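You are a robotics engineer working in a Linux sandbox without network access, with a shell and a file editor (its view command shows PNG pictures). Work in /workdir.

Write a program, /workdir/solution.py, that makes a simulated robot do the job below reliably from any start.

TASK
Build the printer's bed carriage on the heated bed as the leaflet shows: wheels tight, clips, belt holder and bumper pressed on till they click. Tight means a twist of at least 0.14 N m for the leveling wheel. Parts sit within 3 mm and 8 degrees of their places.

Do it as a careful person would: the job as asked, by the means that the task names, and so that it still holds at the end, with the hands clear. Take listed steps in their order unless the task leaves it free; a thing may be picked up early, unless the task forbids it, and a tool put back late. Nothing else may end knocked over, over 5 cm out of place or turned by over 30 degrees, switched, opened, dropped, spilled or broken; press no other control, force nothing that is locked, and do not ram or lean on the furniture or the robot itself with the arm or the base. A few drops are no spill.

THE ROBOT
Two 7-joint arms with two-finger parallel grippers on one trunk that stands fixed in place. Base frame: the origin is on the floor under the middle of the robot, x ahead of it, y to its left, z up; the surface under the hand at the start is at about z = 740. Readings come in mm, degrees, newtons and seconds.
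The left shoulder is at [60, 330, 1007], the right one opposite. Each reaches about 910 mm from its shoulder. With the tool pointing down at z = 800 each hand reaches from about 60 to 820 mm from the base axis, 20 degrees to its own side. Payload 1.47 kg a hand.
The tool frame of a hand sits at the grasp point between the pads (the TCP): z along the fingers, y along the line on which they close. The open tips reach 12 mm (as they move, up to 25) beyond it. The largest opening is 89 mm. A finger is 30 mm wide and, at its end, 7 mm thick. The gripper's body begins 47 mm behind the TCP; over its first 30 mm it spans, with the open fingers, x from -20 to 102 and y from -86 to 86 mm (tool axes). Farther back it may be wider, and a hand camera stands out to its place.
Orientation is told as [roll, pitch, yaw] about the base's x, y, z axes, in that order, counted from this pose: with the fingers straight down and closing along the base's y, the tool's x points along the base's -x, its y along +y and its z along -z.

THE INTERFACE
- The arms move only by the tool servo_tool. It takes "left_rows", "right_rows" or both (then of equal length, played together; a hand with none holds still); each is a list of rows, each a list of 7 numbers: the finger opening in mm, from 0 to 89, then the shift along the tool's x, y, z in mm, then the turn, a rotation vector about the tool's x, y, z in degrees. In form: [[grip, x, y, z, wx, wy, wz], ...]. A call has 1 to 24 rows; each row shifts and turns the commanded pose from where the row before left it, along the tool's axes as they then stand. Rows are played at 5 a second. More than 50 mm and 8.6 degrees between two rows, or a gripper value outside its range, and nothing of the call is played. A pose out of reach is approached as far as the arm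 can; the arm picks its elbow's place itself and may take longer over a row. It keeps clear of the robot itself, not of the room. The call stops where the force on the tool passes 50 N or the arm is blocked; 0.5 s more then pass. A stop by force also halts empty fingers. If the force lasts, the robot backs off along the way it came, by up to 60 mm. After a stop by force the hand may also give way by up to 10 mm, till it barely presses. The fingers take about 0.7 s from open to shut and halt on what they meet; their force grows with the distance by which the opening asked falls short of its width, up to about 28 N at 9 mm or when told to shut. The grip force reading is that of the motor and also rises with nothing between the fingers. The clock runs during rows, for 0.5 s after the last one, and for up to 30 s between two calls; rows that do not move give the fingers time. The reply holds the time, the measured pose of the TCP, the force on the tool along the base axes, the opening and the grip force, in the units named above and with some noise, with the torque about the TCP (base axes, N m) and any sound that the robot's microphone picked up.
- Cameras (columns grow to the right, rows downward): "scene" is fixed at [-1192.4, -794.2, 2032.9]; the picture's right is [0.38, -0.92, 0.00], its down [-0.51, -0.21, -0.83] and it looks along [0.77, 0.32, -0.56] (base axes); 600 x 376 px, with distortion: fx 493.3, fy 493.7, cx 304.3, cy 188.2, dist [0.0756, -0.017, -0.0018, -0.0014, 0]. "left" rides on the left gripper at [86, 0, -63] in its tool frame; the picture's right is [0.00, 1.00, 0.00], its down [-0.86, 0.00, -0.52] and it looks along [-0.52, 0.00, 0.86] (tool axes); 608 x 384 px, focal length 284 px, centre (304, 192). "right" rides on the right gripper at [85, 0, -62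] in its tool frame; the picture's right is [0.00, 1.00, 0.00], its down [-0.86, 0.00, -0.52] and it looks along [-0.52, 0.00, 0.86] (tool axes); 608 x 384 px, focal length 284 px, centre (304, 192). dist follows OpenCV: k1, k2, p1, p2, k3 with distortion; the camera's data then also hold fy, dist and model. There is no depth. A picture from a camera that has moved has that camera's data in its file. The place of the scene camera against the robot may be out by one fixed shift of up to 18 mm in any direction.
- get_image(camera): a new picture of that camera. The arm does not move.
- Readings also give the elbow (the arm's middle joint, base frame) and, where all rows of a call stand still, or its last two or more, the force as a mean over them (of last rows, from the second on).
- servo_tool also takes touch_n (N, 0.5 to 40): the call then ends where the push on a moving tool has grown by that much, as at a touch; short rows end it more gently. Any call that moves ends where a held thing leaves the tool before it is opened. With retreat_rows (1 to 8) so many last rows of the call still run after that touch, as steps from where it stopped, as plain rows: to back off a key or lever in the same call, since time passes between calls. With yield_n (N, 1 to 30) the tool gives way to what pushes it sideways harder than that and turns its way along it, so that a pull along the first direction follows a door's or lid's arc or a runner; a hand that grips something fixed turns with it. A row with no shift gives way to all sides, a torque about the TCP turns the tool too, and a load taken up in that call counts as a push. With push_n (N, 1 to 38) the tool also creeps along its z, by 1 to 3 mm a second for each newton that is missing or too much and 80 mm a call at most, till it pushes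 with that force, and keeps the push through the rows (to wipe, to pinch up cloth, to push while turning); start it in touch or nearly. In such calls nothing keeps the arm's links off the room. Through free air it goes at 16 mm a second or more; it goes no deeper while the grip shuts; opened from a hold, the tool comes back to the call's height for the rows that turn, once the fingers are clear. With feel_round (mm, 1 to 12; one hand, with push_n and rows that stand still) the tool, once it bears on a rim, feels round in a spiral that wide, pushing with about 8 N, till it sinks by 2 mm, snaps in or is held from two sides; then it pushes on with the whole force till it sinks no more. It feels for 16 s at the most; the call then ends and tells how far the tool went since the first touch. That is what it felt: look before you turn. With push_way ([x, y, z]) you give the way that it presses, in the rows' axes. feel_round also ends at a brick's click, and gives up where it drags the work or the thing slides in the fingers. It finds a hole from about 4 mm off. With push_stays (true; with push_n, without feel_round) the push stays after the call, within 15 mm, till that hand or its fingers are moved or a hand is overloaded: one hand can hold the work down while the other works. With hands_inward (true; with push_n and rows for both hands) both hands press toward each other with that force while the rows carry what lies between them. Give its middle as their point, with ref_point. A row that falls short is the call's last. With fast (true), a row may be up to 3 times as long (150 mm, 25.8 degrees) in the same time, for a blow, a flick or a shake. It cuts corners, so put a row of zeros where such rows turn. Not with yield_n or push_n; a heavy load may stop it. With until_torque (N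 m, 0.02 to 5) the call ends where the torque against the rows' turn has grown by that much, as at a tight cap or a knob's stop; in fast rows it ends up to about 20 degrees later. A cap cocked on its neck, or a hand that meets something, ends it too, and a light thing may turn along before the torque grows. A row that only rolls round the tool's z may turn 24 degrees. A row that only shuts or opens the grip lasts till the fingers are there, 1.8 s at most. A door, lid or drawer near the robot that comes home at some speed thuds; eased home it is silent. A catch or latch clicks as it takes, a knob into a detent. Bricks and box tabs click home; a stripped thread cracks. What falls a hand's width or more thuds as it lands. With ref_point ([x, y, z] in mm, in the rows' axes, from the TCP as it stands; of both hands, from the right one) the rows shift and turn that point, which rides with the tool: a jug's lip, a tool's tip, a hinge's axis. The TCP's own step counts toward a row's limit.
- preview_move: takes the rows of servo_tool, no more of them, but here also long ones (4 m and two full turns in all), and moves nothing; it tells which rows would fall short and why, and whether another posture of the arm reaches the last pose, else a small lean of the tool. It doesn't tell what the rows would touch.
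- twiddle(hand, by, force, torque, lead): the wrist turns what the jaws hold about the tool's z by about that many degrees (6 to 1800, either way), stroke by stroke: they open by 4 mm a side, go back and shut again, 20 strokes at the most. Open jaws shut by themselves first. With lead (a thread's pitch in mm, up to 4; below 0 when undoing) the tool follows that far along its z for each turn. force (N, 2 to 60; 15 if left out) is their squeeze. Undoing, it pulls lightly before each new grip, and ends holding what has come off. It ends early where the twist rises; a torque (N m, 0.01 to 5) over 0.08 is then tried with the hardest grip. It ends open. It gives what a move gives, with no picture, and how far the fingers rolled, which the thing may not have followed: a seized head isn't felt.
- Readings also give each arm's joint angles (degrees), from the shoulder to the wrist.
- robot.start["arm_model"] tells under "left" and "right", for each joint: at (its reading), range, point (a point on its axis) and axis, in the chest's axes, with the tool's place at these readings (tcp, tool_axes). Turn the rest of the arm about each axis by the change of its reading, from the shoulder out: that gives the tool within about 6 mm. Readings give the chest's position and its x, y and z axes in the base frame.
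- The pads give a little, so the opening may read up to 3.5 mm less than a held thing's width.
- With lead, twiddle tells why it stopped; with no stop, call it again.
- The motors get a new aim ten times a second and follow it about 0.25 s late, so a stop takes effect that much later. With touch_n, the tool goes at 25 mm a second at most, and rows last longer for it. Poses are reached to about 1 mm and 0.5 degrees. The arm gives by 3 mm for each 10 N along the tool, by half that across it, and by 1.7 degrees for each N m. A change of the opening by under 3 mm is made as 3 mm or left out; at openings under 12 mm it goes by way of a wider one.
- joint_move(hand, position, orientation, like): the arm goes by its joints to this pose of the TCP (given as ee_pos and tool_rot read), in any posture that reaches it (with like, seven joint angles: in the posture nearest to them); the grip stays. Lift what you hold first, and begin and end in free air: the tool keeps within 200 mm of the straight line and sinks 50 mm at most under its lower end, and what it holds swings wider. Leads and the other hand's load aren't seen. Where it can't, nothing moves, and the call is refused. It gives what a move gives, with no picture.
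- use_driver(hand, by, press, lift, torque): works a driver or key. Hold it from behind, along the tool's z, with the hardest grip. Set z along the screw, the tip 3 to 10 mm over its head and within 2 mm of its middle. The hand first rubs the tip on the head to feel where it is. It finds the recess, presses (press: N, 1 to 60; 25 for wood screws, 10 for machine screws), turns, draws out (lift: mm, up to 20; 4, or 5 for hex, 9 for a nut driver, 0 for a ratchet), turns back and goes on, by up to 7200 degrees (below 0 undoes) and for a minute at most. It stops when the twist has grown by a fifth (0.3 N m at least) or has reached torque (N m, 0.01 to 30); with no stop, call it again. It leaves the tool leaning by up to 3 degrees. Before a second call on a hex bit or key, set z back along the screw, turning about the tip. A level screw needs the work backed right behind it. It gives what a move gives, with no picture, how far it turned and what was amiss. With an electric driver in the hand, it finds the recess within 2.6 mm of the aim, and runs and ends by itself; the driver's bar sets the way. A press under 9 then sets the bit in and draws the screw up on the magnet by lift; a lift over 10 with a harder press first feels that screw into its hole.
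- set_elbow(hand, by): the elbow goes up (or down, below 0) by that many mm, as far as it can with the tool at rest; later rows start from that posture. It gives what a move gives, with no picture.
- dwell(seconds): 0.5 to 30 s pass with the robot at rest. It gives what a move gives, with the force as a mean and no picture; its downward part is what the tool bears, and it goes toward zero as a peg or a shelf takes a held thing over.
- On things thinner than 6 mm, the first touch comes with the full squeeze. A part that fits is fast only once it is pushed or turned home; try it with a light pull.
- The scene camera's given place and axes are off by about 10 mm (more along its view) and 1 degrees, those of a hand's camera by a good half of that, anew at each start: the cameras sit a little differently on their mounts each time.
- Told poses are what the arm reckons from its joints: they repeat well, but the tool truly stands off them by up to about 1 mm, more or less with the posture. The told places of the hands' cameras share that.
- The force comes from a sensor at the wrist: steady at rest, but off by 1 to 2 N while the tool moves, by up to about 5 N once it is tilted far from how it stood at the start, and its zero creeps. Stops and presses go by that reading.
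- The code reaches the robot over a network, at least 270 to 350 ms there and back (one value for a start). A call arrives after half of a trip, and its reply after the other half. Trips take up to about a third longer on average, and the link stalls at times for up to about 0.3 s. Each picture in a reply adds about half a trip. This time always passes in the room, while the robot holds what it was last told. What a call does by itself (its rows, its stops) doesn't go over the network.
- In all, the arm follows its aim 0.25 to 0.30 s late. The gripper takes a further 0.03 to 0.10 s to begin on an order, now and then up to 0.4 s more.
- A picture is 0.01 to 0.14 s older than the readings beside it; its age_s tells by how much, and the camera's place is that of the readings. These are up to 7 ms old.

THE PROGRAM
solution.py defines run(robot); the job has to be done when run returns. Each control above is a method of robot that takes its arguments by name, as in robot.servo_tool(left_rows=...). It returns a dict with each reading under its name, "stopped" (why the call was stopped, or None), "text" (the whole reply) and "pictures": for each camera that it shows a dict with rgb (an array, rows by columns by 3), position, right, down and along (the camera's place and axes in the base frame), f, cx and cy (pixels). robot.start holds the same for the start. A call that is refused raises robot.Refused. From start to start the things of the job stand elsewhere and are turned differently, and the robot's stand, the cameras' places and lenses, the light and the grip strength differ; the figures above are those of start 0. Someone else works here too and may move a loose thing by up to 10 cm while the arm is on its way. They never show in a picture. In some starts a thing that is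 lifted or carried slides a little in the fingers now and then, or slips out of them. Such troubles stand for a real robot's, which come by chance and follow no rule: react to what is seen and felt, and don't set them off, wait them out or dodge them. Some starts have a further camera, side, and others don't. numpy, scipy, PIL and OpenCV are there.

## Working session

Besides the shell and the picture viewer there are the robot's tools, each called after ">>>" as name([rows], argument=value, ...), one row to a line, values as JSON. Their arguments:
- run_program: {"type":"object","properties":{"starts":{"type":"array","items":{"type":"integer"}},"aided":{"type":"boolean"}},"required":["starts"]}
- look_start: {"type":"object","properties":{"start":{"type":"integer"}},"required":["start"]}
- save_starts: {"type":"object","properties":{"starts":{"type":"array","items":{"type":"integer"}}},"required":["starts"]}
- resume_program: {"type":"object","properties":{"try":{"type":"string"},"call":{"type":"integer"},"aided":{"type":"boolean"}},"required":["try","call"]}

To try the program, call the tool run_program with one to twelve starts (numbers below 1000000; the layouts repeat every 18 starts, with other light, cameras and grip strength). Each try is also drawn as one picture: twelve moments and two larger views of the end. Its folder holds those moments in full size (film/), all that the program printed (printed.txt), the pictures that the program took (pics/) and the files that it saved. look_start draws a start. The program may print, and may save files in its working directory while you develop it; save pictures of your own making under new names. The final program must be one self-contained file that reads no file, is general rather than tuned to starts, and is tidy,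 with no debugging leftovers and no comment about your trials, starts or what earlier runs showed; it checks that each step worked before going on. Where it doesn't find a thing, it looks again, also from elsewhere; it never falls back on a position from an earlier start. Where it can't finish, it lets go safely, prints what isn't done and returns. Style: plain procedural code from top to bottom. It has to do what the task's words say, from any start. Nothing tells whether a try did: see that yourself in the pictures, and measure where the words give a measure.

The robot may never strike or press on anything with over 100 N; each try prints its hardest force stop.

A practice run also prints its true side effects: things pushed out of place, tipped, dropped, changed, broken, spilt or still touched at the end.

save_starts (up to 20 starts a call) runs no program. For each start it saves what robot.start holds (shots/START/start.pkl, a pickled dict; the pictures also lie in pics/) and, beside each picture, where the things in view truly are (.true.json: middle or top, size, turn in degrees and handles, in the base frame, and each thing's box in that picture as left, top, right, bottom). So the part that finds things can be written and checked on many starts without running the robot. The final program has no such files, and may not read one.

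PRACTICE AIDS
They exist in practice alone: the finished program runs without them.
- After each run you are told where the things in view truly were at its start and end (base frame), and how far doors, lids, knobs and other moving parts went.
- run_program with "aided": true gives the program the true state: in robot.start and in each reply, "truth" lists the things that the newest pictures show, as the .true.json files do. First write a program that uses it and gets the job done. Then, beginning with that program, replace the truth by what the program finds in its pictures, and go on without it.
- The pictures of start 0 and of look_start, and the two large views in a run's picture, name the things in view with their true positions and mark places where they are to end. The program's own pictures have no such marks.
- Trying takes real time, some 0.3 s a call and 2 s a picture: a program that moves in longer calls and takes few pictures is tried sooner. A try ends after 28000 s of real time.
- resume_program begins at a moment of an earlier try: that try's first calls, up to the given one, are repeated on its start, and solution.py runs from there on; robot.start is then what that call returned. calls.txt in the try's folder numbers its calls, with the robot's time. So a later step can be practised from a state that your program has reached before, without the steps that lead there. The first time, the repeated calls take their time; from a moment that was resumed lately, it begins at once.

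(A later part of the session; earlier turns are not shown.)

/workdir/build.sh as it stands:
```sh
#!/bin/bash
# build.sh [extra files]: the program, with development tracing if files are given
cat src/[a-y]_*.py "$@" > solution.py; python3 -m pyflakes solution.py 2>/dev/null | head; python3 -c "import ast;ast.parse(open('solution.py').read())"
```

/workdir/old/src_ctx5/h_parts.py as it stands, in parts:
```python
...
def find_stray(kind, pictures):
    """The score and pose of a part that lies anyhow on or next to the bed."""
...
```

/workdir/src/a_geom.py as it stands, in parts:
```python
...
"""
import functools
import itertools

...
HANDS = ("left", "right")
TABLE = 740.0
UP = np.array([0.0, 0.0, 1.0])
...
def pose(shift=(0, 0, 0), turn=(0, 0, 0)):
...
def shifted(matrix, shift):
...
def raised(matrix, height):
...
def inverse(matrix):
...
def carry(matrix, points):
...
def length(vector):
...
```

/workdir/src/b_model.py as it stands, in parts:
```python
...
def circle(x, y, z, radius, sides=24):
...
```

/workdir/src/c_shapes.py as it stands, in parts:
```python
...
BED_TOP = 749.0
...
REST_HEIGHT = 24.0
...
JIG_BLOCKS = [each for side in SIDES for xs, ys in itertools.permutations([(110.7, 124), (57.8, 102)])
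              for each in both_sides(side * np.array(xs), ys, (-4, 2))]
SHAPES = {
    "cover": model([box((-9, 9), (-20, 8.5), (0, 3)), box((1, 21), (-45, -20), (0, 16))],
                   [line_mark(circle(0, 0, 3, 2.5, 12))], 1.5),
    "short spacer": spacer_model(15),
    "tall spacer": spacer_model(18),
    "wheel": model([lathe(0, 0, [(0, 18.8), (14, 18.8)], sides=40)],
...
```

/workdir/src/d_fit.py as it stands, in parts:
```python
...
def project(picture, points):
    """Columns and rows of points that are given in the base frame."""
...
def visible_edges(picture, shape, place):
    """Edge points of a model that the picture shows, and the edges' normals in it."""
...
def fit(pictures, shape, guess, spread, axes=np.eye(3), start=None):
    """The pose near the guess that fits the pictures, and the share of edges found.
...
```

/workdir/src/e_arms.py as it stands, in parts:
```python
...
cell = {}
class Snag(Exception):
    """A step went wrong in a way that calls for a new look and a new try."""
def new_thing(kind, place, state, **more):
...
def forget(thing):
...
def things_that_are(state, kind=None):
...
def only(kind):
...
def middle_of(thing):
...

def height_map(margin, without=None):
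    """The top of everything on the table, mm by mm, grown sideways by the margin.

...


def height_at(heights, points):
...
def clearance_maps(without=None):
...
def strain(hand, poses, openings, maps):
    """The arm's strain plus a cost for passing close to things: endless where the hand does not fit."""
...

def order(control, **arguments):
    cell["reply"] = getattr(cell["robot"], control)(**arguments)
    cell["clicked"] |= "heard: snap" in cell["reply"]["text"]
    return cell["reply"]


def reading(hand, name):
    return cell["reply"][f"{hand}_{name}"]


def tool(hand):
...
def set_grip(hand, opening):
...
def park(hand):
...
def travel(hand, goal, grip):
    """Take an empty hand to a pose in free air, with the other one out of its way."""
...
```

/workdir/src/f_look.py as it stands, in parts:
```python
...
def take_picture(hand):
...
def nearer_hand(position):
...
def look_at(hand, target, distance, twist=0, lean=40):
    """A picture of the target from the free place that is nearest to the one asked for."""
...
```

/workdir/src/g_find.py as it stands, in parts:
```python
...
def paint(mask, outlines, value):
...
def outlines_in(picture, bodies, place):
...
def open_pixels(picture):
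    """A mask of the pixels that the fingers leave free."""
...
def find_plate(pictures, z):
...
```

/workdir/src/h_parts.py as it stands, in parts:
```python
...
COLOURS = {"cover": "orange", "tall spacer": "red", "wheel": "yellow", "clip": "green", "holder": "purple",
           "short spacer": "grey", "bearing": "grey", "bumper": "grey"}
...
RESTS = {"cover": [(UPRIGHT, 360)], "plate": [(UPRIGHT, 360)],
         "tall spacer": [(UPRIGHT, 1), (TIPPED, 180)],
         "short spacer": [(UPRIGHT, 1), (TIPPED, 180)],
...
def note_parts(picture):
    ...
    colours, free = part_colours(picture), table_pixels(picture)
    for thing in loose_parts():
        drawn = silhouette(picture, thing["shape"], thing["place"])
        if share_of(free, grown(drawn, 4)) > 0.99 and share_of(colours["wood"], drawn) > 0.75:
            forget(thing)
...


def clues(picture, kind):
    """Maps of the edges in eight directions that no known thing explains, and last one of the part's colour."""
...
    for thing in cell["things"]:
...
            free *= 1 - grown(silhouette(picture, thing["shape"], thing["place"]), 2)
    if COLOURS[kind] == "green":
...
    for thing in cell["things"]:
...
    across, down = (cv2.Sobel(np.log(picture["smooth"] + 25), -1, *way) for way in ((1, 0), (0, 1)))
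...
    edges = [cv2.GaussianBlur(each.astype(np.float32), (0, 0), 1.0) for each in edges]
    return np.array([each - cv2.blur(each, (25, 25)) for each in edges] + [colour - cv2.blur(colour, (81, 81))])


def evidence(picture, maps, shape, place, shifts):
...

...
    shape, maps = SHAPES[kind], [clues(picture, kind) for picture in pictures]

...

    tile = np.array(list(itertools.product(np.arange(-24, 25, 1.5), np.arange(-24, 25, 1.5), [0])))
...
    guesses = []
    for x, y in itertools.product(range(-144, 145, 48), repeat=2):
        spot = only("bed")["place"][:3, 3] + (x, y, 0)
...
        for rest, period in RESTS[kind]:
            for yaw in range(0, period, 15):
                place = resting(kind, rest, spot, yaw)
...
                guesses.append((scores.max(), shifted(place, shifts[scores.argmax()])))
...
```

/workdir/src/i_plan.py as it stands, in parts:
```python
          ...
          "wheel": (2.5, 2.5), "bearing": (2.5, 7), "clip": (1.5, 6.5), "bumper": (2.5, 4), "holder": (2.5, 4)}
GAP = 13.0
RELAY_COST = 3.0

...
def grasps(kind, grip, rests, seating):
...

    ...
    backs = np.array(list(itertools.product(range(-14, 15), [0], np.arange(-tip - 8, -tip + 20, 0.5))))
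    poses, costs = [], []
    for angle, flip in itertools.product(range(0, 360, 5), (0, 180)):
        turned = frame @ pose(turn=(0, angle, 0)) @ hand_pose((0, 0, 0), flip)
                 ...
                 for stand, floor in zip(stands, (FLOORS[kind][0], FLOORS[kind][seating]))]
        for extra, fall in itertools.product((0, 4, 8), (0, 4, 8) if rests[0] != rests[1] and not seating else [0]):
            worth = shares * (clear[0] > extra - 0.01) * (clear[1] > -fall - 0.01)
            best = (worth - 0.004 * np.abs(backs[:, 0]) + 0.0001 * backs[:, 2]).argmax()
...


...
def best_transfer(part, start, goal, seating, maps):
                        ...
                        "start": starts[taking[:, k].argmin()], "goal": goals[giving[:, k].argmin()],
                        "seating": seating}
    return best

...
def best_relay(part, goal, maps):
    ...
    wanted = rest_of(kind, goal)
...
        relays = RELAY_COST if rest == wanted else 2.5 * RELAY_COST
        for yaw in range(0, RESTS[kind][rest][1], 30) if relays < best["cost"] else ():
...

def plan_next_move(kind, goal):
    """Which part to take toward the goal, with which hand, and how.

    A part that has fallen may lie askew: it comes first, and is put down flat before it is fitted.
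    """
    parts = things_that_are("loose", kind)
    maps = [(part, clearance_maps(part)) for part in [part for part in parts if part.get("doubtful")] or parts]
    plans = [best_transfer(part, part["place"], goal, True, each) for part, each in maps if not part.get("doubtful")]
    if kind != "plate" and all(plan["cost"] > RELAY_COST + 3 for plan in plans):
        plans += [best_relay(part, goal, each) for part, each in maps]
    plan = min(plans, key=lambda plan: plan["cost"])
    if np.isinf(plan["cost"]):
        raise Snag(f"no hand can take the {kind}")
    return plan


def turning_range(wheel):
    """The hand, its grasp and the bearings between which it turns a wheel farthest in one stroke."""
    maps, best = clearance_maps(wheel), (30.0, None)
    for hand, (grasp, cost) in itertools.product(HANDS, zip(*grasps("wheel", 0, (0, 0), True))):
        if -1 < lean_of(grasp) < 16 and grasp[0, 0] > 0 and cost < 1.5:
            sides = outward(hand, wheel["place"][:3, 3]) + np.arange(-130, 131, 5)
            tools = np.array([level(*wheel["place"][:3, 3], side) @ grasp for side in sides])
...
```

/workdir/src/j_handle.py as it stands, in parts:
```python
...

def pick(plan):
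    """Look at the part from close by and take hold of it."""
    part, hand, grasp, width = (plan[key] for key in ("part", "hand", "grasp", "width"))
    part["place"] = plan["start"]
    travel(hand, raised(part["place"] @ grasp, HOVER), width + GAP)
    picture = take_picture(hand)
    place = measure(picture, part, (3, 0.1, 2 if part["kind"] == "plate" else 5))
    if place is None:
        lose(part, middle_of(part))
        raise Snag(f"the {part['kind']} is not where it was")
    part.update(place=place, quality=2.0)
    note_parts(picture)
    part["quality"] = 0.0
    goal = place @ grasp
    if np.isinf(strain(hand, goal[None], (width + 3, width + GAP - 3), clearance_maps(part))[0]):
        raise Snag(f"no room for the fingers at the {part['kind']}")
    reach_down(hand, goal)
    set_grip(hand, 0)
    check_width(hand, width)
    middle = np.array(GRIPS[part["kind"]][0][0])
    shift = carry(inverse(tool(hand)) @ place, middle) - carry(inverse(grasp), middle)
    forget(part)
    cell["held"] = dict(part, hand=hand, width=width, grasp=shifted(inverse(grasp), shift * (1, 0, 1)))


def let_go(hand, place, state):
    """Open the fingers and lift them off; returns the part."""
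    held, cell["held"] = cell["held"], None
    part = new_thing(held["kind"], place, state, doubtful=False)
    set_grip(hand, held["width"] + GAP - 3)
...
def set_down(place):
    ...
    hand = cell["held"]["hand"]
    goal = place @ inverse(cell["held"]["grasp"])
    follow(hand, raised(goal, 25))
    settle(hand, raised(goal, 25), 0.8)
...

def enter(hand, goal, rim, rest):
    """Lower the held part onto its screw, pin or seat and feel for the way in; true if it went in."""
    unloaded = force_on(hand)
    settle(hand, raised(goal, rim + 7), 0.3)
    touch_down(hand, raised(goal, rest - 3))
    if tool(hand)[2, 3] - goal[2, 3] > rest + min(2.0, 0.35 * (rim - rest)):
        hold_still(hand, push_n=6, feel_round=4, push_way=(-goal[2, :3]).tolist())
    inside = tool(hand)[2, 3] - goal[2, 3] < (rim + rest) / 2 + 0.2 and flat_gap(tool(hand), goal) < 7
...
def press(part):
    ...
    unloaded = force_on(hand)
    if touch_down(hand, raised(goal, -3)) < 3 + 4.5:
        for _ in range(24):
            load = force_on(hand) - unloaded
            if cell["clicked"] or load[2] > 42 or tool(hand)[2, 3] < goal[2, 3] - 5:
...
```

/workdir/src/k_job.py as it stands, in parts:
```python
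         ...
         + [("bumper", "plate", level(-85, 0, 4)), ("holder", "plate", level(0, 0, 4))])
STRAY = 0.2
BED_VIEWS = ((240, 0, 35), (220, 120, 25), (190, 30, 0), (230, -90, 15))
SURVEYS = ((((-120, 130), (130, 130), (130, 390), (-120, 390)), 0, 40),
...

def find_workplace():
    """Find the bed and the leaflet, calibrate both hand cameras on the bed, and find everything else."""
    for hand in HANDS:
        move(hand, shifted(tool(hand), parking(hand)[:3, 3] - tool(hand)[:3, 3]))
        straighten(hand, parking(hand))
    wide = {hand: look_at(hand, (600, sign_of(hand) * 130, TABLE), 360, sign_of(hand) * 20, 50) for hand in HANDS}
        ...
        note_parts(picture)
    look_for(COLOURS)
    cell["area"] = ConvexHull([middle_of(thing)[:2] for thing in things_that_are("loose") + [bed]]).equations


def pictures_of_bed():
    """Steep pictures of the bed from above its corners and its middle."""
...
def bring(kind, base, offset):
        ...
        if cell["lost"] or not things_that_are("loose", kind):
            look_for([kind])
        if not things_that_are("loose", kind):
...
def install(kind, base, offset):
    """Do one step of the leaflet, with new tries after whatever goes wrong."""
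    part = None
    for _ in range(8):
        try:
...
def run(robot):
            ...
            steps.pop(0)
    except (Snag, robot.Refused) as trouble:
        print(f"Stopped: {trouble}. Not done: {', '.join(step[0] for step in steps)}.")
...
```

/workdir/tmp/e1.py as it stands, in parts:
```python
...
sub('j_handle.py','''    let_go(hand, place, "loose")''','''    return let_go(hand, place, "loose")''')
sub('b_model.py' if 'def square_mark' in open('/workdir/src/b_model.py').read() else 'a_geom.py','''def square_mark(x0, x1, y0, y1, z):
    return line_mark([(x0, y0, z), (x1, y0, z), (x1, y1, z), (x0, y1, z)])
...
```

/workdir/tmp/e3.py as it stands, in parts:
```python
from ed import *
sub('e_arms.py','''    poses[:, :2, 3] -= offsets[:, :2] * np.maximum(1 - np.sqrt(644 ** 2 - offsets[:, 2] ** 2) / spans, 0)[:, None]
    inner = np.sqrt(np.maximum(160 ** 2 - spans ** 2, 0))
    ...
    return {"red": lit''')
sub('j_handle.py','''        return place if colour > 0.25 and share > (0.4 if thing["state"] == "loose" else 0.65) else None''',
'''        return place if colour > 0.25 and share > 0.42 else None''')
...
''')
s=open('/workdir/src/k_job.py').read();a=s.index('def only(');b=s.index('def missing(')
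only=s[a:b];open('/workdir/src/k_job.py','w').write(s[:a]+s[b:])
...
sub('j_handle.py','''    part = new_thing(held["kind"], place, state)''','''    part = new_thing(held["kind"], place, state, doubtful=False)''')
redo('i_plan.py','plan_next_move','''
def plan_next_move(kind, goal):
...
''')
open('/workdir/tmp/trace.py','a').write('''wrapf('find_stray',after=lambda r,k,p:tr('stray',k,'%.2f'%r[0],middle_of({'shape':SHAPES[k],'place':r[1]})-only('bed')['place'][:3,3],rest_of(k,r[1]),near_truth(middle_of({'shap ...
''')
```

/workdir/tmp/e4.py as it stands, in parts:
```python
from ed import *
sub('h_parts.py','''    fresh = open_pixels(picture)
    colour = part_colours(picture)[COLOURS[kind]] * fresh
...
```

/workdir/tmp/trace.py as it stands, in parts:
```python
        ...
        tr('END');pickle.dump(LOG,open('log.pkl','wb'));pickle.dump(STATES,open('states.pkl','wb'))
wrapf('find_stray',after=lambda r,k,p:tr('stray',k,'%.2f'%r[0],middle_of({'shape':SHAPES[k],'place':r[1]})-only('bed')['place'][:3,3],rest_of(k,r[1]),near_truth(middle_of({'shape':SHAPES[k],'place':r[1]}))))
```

View /workdir/tmp/a.png

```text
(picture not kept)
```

```bash
cd /workdir && python3 - <<'E'
import sys;sys.path.insert(0,'tmp')
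from ed import *
sub('i_plan.py','''    rests = [wanted] if rest_of(kind, part["place"]) == wanted else [wanted, *range(len(RESTS[kind]))]
    for rest, spot in itertools.product(dict.fromkeys(rests), relay_spots(part)):
''','''    others = [rest for rest in range(len(RESTS[kind])) if wanted not in (rest, rest_of(kind, part["place"]))]
    for rest, spot in itertools.product([wanted] + others, relay_spots(part)):
''')
redo('h_parts.py','clues','''
def clues(picture, kind):
    """Maps of the edges in eight directions that no known thing explains, and last one of the part's colour."""
    colours, free = part_colours(picture), open_pixels(picture)
    for thing in cell["things"]:
        if COLOURS.get(thing["kind"]) == COLOURS[kind]:
            free *= 1 - grown(silhouette(picture, thing["shape"], thing["place"]), 2)
    if COLOURS[kind] == "green":
        paint(free, outlines_in(picture, JIG_BLOCKS, only("bed")["place"]), 0)
    colour = (colours[COLOURS[kind]] * free * (0.15 if COLOURS[kind] == "grey" else 0.5)).astype(np.float32)
    paint(free, outlines_in(picture, LETTERING, only("bed")["place"]), 0)
    for other in set(COLOURS.values()) - {"grey", COLOURS[kind]}:
        free *= grown(1 - colours[other], 2)
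    for thing in cell["things"]:
        edges = visible_edges(picture, thing["shape"], thing["place"])[0]
        for pixel in project(picture, carry(thing["place"], edges)):
            cv2.circle(free, pixel.round().astype(int).tolist(), 2, 0, -1)
    across, down = (cv2.Sobel(np.log(picture["smooth"] + 25), -1, *way) for way in ((1, 0), (0, 1)))
    slopes = np.array([np.linalg.norm(x * across + y * down, axis=2) for x, y, _ in map(heading, np.arange(8) * 22.5)])
    edges = free * (slopes > 0.9 * slopes.max(0)) * slopes ** 2 / (slopes ** 2 + 0.6 ** 2)
    edges = [cv2.GaussianBlur(each.astype(np.float32), (0, 0), 1.0) for each in edges]
    return np.array([each - cv2.blur(each, (25, 25)) for each in edges] + [colour - cv2.blur(colour, (81, 81))])
''')
redo('h_parts.py','find_stray','''
def find_strays(kind, pictures, seat):
    """Scores and poses, the likeliest first, of a part that lies anyhow on or next to the bed, or in its seat."""
    shape, maps = SHAPES[kind], [clues(picture, kind) for picture in pictures]

    def support(place, shifts):
        return np.sort([evidence(*view, shape, place, shifts) for view in zip(pictures, maps)], 0)[-3:].mean(0)

    tile = np.array(list(itertools.product(np.arange(-24, 25, 1.5), np.arange(-24, 25, 1.5), [0])))
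    floors = np.minimum(height_map(1), BED_TOP), height_map(1), height_map(8)
    guesses = []
    for x, y in itertools.product(range(-144, 145, 48), repeat=2):
        spot = only("bed")["place"][:3, 3] + (x, y, 0)
        shifts = [tile + np.outer(height_at(floor, spot + tile) - BED_TOP, UP) for floor in floors]
        shifts = np.unique(np.vstack(shifts), axis=0)
        for rest, period in RESTS[kind]:
            for yaw in range(0, period, 15):
                place = resting(kind, rest, spot, yaw)
                scores = support(place, shifts)
                guesses.append((scores.max(), shifted(place, shifts[scores.argmax()])))
    places = [seat] + [place for _, place in sorted(guesses, key=lambda guess: -guess[0])[:16]]
    places += [fit(pictures, shape, place, (2, 2, 3, 8, 8, 6))[0] for place in places]
    return sorted([(support(place, np.zeros((1, 3)))[0], place) for place in places], key=lambda each: -each[0])
''')
E
cd tmp; cat > w15.py <<'E'
from w14 import *
import time,multiprocessing as mp
cv2.setNumThreads(1)
def one(i):
    kind,lost,c,ps=case(i);b=only('bed')['place'][:3,3];t0=time.time()
    n=len(things_that_are('fitted'))+len(things_that_are('gone'));k,base,off=STEPS[n];assert k==kind,(k,kind)
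    F=find_strays(kind,ps,only(base)['place']@off);mid=lambda P:middle_of({'shape':SHAPES[kind],'place':P})-b
    s,P=F[0];second=next(((round(float(q),2),mid(Q).round()) for q,Q in F if length(mid(Q)-mid(P))>15),None)
    return i,P,'%2d %-12s %.2f %s r%d err %s | next %s %.0fs'%(i,kind,s,mid(P).round(),rest_of(kind,P),None if c is None else (mid(P)-c).round(),second,time.time()-t0)
if __name__=='__main__':
    I=list(map(int,sys.argv[1:])) or range(len(C));R={}
    with mp.Pool(2) as pool:
        for i,P,l in pool.imap(one,I): print(l,flush=True);R[i]=P
    pickle.dump(R,open('strays_found.pkl','wb'))
E
OMP_NUM_THREADS=1 OPENBLAS_NUM_THREADS=1 python3 w15.py
```

```text
 0 cover        0.87 [53. 64.  8.] r0 err [ 1.  1. -0.] | next (0.52, array([73., 42.,  7.])) 26s
 1 tall spacer  0.88 [-72.  11.  10.] r0 err [-0. -0.  1.] | next (0.03, array([-85.,  86.,   9.])) 14s
 2 short spacer 0.67 [ 21. -98.   8.] r0 err [-0. -0.  1.] | next (0.23, array([123., 152.,  27.])) 13s
 3 bearing      0.29 [ -73. -169.    5.] r0 err [  17. -101.   -2.] | next (0.26, array([103., 166.,   9.])) 15s
 4 bumper       0.25 [-100.   58.    8.] r1 err [ -6.   1. -23.] | next (0.2, array([ 96., 166.,   8.])) 30s
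 5 holder       0.54 [-3. 24. 35.] r2 err [ 0.  1. -1.] | next (0.06, array([-5.,  2., 31.])) 88s
 6 cover        0.71 [91. 68.  9.] r0 err [0. 0. 1.] | next (0.35, array([80., 94.,  7.])) 25s
 7 tall spacer  0.92 [ 84. -85.  10.] r0 err [0. 0. 1.] | next (0.19, array([ 72., -96.,   8.])) 13s
 8 tall spacer  0.83 [ -95. -101.    9.] r0 err [ 0. -0. -0.] | next (0.26, array([  57., -114.,   10.])) 13s
 9 short spacer 0.47 [97. 28.  8.] r0 err [-0.  1.  1.] | next (0.23, array([ -32., -114.,    5.])) 13s
10 cover        0.89 [-42. -23.   9.] r0 err [-0.  1.  1.] | next (0.58, array([-66., -42.,   9.])) 24s
11 tall spacer  0.77 [-75.   0.  10.] r1 err [-2.  0.  2.] | next (0.04, array([-79.,  88.,  10.])) 13s
12 short spacer 0.65 [71. 25.  9.] r0 err [-1. -0.  2.] | next (0.17, array([104.,  75.,  10.])) 13s
13 wheel        0.47 [85. 84. 32.] r0 err [-1. -1.  0.] | next (0.38, array([86., 75., 46.])) 15s
14 clip         0.63 [-32. -15.  16.] r3 err [-4.  1.  1.] | next (-0.01, array([36., 40., 34.])) 84s
15 bumper       0.21 [ 59. 115.  11.] r1 err None | next (0.2, array([-2., 48.,  8.])) 30s
16 holder       0.64 [ 7. 45. 33.] r1 err None | next (0.44, array([10., 50., 15.])) 85s
17 cover        0.61 [102.  24.   9.] r0 err [-0.  1. -1.] | next (0.26, array([136.,  24.,  -1.])) 25s
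18 tall spacer  0.83 [ 77. -98.   8.] r1 err [ 1. -1.  0.] | next (0.03, array([ 85., -85.,   9.])) 18s
19 tall spacer  1.00 [  6. -51.  10.] r0 err [ 0. -0.  1.] | next (0.3, array([106., 163.,   9.])) 15s
20 short spacer 0.61 [-44.  26.   7.] r0 err [ 0. -0.  0.] | next (0.28, array([ -4., 165.,   8.])) 13s
21 wheel        0.48 [-86.  86.  32.] r0 err [ 0.  1. -0.] | next (0.28, array([-86.,  98.,  19.])) 15s
22 bearing      0.32 [ 30. -53.  30.] r0 err [-0. -0.  0.] | next (0.3, array([59., 46., 30.])) 15s
23 bearing      0.27 [ -3. 154.  10.] r1 err [ 11. 233.   2.] | next (0.26, array([ 12., 168.,  -4.])) 15s
24 bumper       0.31 [-78.  81.  44.] r2 err None | next (0.25, array([-4., 46.,  8.])) 29s
25 holder       0.59 [-1. 33. 32.] r1 err None | next (-0.04, array([-7.,  4., 28.])) 87s
26 cover        0.70 [-68. 120.  11.] r0 err [ 0. -0.  2.] | next (0.31, array([-86., 117.,  10.])) 25s
27 short spacer 0.42 [86. 86. 11.] r0 err [1. 1. 1.] | next (0.27, array([123., 168.,  27.])) 14s
```

```bash
cd /workdir && python3 - <<'E'
import sys;sys.path.insert(0,'tmp')
from ed import *
sub('h_parts.py','''    floors = np.minimum(height_map(1), BED_TOP), height_map(1), height_map(8)
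''','''    floors = cv2.erode(height_map(1), np.ones((9, 9))), height_map(1), height_map(8)
''')
sub('h_parts.py','range(-144, 145, 48)','range(-120, 121, 48)')
sub('a_geom.py','import functools\n','import contextlib\nimport functools\n')
redo('e_arms.py','order','''
def order(control, **arguments):
    try:
        cell["reply"] = getattr(cell["robot"], control)(**arguments)
    except cell["robot"].Refused as refusal:
        raise Snag(f"the robot refused: {refusal}") from refusal
    cell["clicked"] |= "heard: snap" in cell["reply"]["text"]
    return cell["reply"]
''')
sub('i_plan.py','GAP = 13.0\n','GAP, NARROW_GAP = 13.0, 6.0\n')
sub('i_plan.py','''                        "seating": seating}''','''                        "opening": width + part["gap"], "seating": seating}''')
redo('i_plan.py','plan_next_move','''
def plan_next_move(kind, goal):
    """Which part to take toward the goal, with which hand, and how.

    A part that has fallen may lie askew: it comes first, and is put down flat before it is fitted.
    """
    parts = things_that_are("loose", kind)
    maps = [(part, clearance_maps(part)) for part in [part for part in parts if part.get("doubtful")] or parts]
    for gap in (GAP, NARROW_GAP):
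        for part in parts:
            part["gap"] = gap
        plans = [best_transfer(part, part["place"], goal, True, each) for part, each in maps
                 if not part.get("doubtful")]
        if kind != "plate" and all(plan["cost"] > RELAY_COST + 3 for plan in plans):
            plans += [best_relay(part, goal, each) for part, each in maps]
        plan = min(plans, key=lambda plan: plan["cost"])
        if np.isfinite(plan["cost"]):
            return plan
    for part, _ in maps:
        lose(part)
    raise Snag(f"no hand can take the {kind}")
''')
sub('e_arms.py','''def height_map(''','''def lose(thing):
    """Drop a thing that is not as it was thought to be, and keep its place in mind for a new look."""
    forget(thing)
    cell["lost"].append(middle_of(thing))
    cell["vain"].append(middle_of(thing))


def height_map(''')
redo('j_handle.py','lose','')
redo('j_handle.py','pick','''
def pick(plan):
    """Look at the part from close by and take hold of it."""
    part, hand, grasp, width, opening = (plan[key] for key in ("part", "hand", "grasp", "width", "opening"))
    part["place"] = plan["start"]
    travel(hand, raised(part["place"] @ grasp, HOVER), opening)
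    picture = take_picture(hand)
    place = measure(picture, part, (3, 0.1, 2 if part["kind"] == "plate" else 5))
    if place is None:
        lose(part)
        raise Snag(f"the {part['kind']} is not where it was")
    part.update(place=place, quality=2.0)
    note_parts(picture)
    part["quality"] = 0.0
    goal = place @ grasp
    if np.isinf(strain(hand, goal[None], (width + 3, max(opening - 3, width + 3)), clearance_maps(part))[0]):
        raise Snag(f"no room for the fingers at the {part['kind']}")
    try:
        reach_down(hand, goal)
        set_grip(hand, 0)
        check_width(hand, width)
    except Snag:
        lose(part)
        raise
    middle = np.array(GRIPS[part["kind"]][0][0])
    shift = carry(inverse(tool(hand)) @ place, middle) - carry(inverse(grasp), middle)
    forget(part)
    cell["held"] = dict(part, hand=hand, width=width, grasp=shifted(inverse(grasp), shift * (1, 0, 1)))
''')
sub('j_handle.py','''    held, cell["held"] = cell["held"], None
    part = new''','''    check_width(hand, cell["held"]["width"])
    held, cell["held"] = cell["held"], None
    part = new''')
sub('j_handle.py','''    goal = place @ inverse(cell["held"]["grasp"])
    follow''','''    goal = above_table(place @ inverse(cell["held"]["grasp"]), cell["held"]["width"])
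    follow''')
sub('j_handle.py','''    touch_down(hand, raised(goal, rest - 3))
''','''    touch_down(hand, raised(goal, rest - 3))
    check_width(hand, cell["held"]["width"])
''')
sub('j_handle.py','''rim, rest):
            check_width(hand, held["width"])
''','''rim, rest):
''')
sub('j_handle.py','lose(part, middle_of(part))','lose(part)')
sub('j_handle.py','''    if touch_down(hand, raised(goal, -3)) < 3 + 4.5:
''','''    touch_down(hand, raised(goal, -3))
    if tool(hand)[2, 3] < goal[2, 3] + 4.5:
''')
sub('k_job.py','STRAY = 0.2\n','LIKELY_STRAY, POSSIBLE_STRAY = 0.4, 0.15\n')
sub('k_job.py','    look_for(COLOURS)\n','    search_table(COLOURS)\n')
sub('k_job.py','''def find_workplace():''','''def search_table(kinds):
    """Look again at parts that are one too many, then all over the table, until none of these kinds is short."""
    for spot in [middle_of(thing) for thing in loose_parts() if missing(thing["kind"]) < 0]:
        with contextlib.suppress(Snag):
            note_parts(look_at(nearer_hand(spot), spot, 170, 0, 20))
    for (spots, twist, lean), hand in itertools.product(SURVEYS[1:] + SURVEYS[:1], reversed(HANDS)):
        pictures = survey(hand, spots, twist, lean)
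        while any(missing(kind) > 0 for kind in kinds) and (picture := next(pictures, None)):
            note_parts(picture)


def find_workplace():''')
redo('k_job.py','pictures_of_bed','''
def search_bed(kind, seat):
    """Look for a part on the bed and the plate; a faint sighting counts only if it is not on the table."""
    bed, pictures = only("bed")["place"], []
    for ahead, aside in ((-85, 65), (20, 65), (-30, 0), (20, -65), (-85, -65)):
        with contextlib.suppress(Snag):
            pictures.append(look_at(nearer_hand(bed[:3, 3]), carry(bed, (ahead, aside, 0)), 220, 0, 30))
            note_parts(pictures[-1])
    if missing(kind) > 0:
        score, place = find_stray(kind, pictures, seat) if pictures else (0, None)
        if score < LIKELY_STRAY:
            search_table([kind])
        if score > POSSIBLE_STRAY and missing(kind) > 0:
            new_thing(kind, place, "loose")


def search_plate(spot):
    """Find the plate anew, on its rest, on the table, on the screws or askew between them."""
    pictures = [look_at(nearer_hand(spot), spot, 300, twist, 30) for twist in (-45, 45, 0)]
    guesses = [find_plate(pictures, TABLE + height)[1] for height in (5, 15, REST_HEIGHT, 35)]
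    fits = [fit(pictures, SHAPES["plate"], guess @ pose(turn=tilt), (3, 3, 4, 2, 2, 2))
            for guess in guesses for tilt in itertools.product((-8, 0, 8), (-8, 0, 8), [0])]
    place, share = max(fits, key=lambda each: each[1])
    if share > 0.35:
        new_thing("plate", place, "loose")
    else:
        cell["lost"].append(place[:3, 3])
''')
redo('k_job.py','look_for','''
def look_for(kind, seat):
    """Look where parts went missing, and farther afield if one of this kind does not turn up there."""
    if kind == "plate":
        search_plate(cell["lost"].pop() if cell["lost"] else only("rest")["place"][:3, 3])
        return
    while cell["lost"]:
        spot = cell["lost"].pop()
        note_parts(look_at(nearer_hand(spot), spot, 250, 0, 25))
    if missing(kind) > 0:
        search_bed(kind, seat)
    for thing in loose_parts():
        thing.setdefault("doubtful", True)
''')
sub('k_job.py','''    cell["area"] = ConvexHull''','''    for thing in loose_parts():
        thing["doubtful"] = False
    cell["area"] = ConvexHull''')
sub('k_job.py','look_for([kind])','look_for(kind, base["place"] @ offset)')
sub('k_job.py','''    part = None
    for _ in range(8):''','''    part, cell["vain"] = None, []
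    for _ in range(10):''')
sub('k_job.py','''    except (Snag, robot.Refused) as trouble:''','''    except Snag as trouble:''')
sub('k_job.py','''    for hand in HANDS:
        park(hand)''','''    for hand in HANDS:
        with contextlib.suppress(Snag):
            park(hand)''')
sub('h_parts.py','''def find_strays(kind, pictures, seat):
    """Scores and poses, the likeliest first, of a part that lies anyhow on or next to the bed, or in its seat."""''','''def find_stray(kind, pictures, seat):
    """The score and pose of a part that lies anyhow on or next to the bed, or has fallen into its seat."""''')
sub('h_parts.py','''        return np.sort([evidence(*view, shape, place, shifts) for view in zip(pictures, maps)], 0)[-3:].mean(0)
''','''        middles = carry(place, shape["points"].mean(0)) + shifts
        tries = sum(np.linalg.norm(middles - spot, axis=1) < 12 for spot in cell["vain"])
        scores = np.sort([evidence(*view, shape, place, shifts) for view in zip(pictures, maps)], 0)
        return scores[-3:].mean(0) * 0.6 ** tries
''')
sub('h_parts.py','''    return sorted([(support(place, np.zeros((1, 3)))[0], place) for place in places], key=lambda each: -each[0])''',
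'''    return max([(support(place, np.zeros((1, 3)))[0], place) for place in places], key=lambda each: each[0])''')
sub('/workdir/tmp/trace.py',"after=lambda r,k,p:tr('stray'","after=lambda r,k,p,s:tr('stray'")
E
grep -n "def lose" -B3 -A3 src/j_handle.py; ./build.sh tmp/trace.py; cd tmp; cat > w15.py <<'E'
from w14 import *
import time,multiprocessing as mp
cv2.setNumThreads(1)
def one(i):
    kind,lost,c,ps=case(i);b=only('bed')['place'][:3,3];t0=time.time();cell['vain']=[]
    n=len(things_that_are('fitted'))+len(things_that_are('gone'));k,base,off=STEPS[n];assert k==kind,(k,kind)
    goal=only(base)['place']@off;s,P=find_stray(kind,ps,goal);mid=lambda P:middle_of({'shape':SHAPES[kind],'place':P})-b
    new_thing(kind,P,'loose',doubtful=True);cell['things']=[t for t in cell['things'] if t['state']!='gone'];t1=time.time()
    try: p=plan_next_move(kind,goal);pl='%s gap %d ->r%d cost %.1f'%(p['hand'],p['opening']-p['width'],rest_of(kind,p['goal']),p['cost'])
    except Snag as e: pl='NO PLAN'
    return i,P,'%2d %-12s %.2f %s r%d err %s | %s %.0fs %.0fs'%(i,kind,s,mid(P).round(),rest_of(kind,P),None if c is None else (mid(P)-c).round(),pl,t1-t0,time.time()-t1)
if __name__=='__main__':
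    I=list(map(int,sys.argv[1:])) or range(len(C));R={}
    with mp.Pool(2) as pool:
        for i,P,l in pool.imap(one,I): print(l,flush=True);R[i]=P
    pickle.dump(R,open('strays_found.pkl','wb'))
E
OMP_NUM_THREADS=1 OPENBLAS_NUM_THREADS=1 python3 w15.py 3 4 5 11 13 14 15 16 18 21 22 23 24 25 27
```

```text
 3 bearing      0.22 [-36.  21.  30.] r0 err [54. 89. 23.] | right gap 13 ->r0 cost 6.1 11s 3s
 4 bumper       0.26 [-94.  58.  32.] r0 err [1. 0. 1.] | left gap 13 ->r0 cost 5.2 20s 7s
 5 holder       0.57 [-3. 24. 34.] r2 err [ 0.  1. -2.] | left gap 6 ->r2 cost 15.0 44s 6s
11 tall spacer  0.77 [-75.   0.  10.] r1 err [-2.  0.  2.] | left gap 13 ->r0 cost 7.2 7s 1s
13 wheel        0.47 [85. 84. 32.] r0 err [-1. -1.  0.] | left gap 13 ->r0 cost 3.7 6s 2s
14 clip         0.68 [-30. -16.  15.] r3 err [-2. -0. -0.] | NO PLAN 36s 4s
15 bumper       0.21 [-68.  66.   8.] r1 err None | NO PLAN 13s 2s
16 holder       0.64 [ 7. 45. 33.] r1 err None | left gap 13 ->r1 cost 13.9 40s 2s
18 tall spacer  0.83 [ 77. -98.   8.] r1 err [ 1. -1.  0.] | right gap 13 ->r0 cost 6.7 6s 1s
21 wheel        0.48 [-86.  86.  32.] r0 err [ 0.  1. -0.] | right gap 13 ->r0 cost 3.6 6s 2s
22 bearing      0.32 [ 30. -53.  30.] r0 err [ 0. -0.  0.] | right gap 13 ->r0 cost 6.0 7s 2s
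23 bearing      0.25 [-13. -79.   8.] r0 err [1. 0. 0.] | left gap 13 ->r0 cost 4.5 7s 2s
24 bumper       0.28 [-78.  82.  44.] r2 err None | right gap 13 ->r1 cost 15.7 13s 6s
25 holder       0.59 [-1. 34. 32.] r1 err None | right gap 13 ->r1 cost 17.0 39s 2s
27 short spacer 0.43 [87. 86. 10.] r0 err [2. 1. 0.] | right gap 13 ->r0 cost 5.8 6s 4s
```

```bash
cd /workdir && python3 - <<'E'
import sys;sys.path.insert(0,'tmp')
from ed import *
sub('i_plan.py','''        for extra, fall in itertools.product((0, 4, 8), (0, 4, 8) if rests[0] != rests[1] and not seating else [0]):
''','''        for extra, fall in itertools.product((0, 4, 8, 22), falls):
''')
sub('i_plan.py','''    poses, costs = [], []
''','''    falls = (0, 4, 8) if rests[0] != rests[1] and not seating else (0,)
    poses, costs = [], []
''')
open('tmp/trace.py','a').write('''
_print=print
def print(*a,**k):
    if 'file' in k or str(a[0]).startswith('Stopped'): _print(*a,**k)
''')
E
cat tmp/p20.py; cd tmp;  OMP_NUM_THREADS=1 python3 w15.py 14
```

```text
def run(robot):
    cell.update(robot=robot, reply=robot.start, things=[], held=None, clicked=False)
    hand='left';cell.update(aim={hand:tool(hand)},grip={hand:0})
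    np.set_printoptions(precision=1,suppress=True)
    unloaded=np.zeros(3);z0=tool(hand)[:3,3]
    for k in range(24):
        load=force_on(hand)-unloaded
        print(k,cell['aim'][hand][:3,3]-z0,tool(hand)[:3,3]-z0,load,reading(hand,'torque'),cell['reply']['stopped'] or '',cell['clicked'])
        if cell['clicked'] or load[2]>42: break
        move(hand, shifted(cell["aim"][hand], load * (0.12, 0.12, 0) - UP * min(2.0, 0.25 * (45 - load[2]))))
14 clip         0.68 [-30. -16.  15.] r3 err [-2. -0. -0.] | NO PLAN 36s 4s
```

```bash
cd /workdir && sed -i 's/itertools.product((0, 4, 8, 22), falls)/itertools.product((0, 4, 8), falls)/' src/i_plan.py && cd tmp && (OMP_NUM_THREADS=1 python3 v17.py 0 2 14 2>&1 | tail -12 | cut -c1-250); cd ..; ./build.sh tmp/trace.py
```

```text
0 17s ~cl:r-25/65 c9.1 | ~cl:l-25/65 c9.5 | ~cl:r-0/0 c10.5
2 9s co:l-10/-10 c3.4
14 10s co:l20/20 c2.5 | sh:r25/25 c3.9 | wh:r25/25 c3.4 | ~cl:r5/5 c10.4
```

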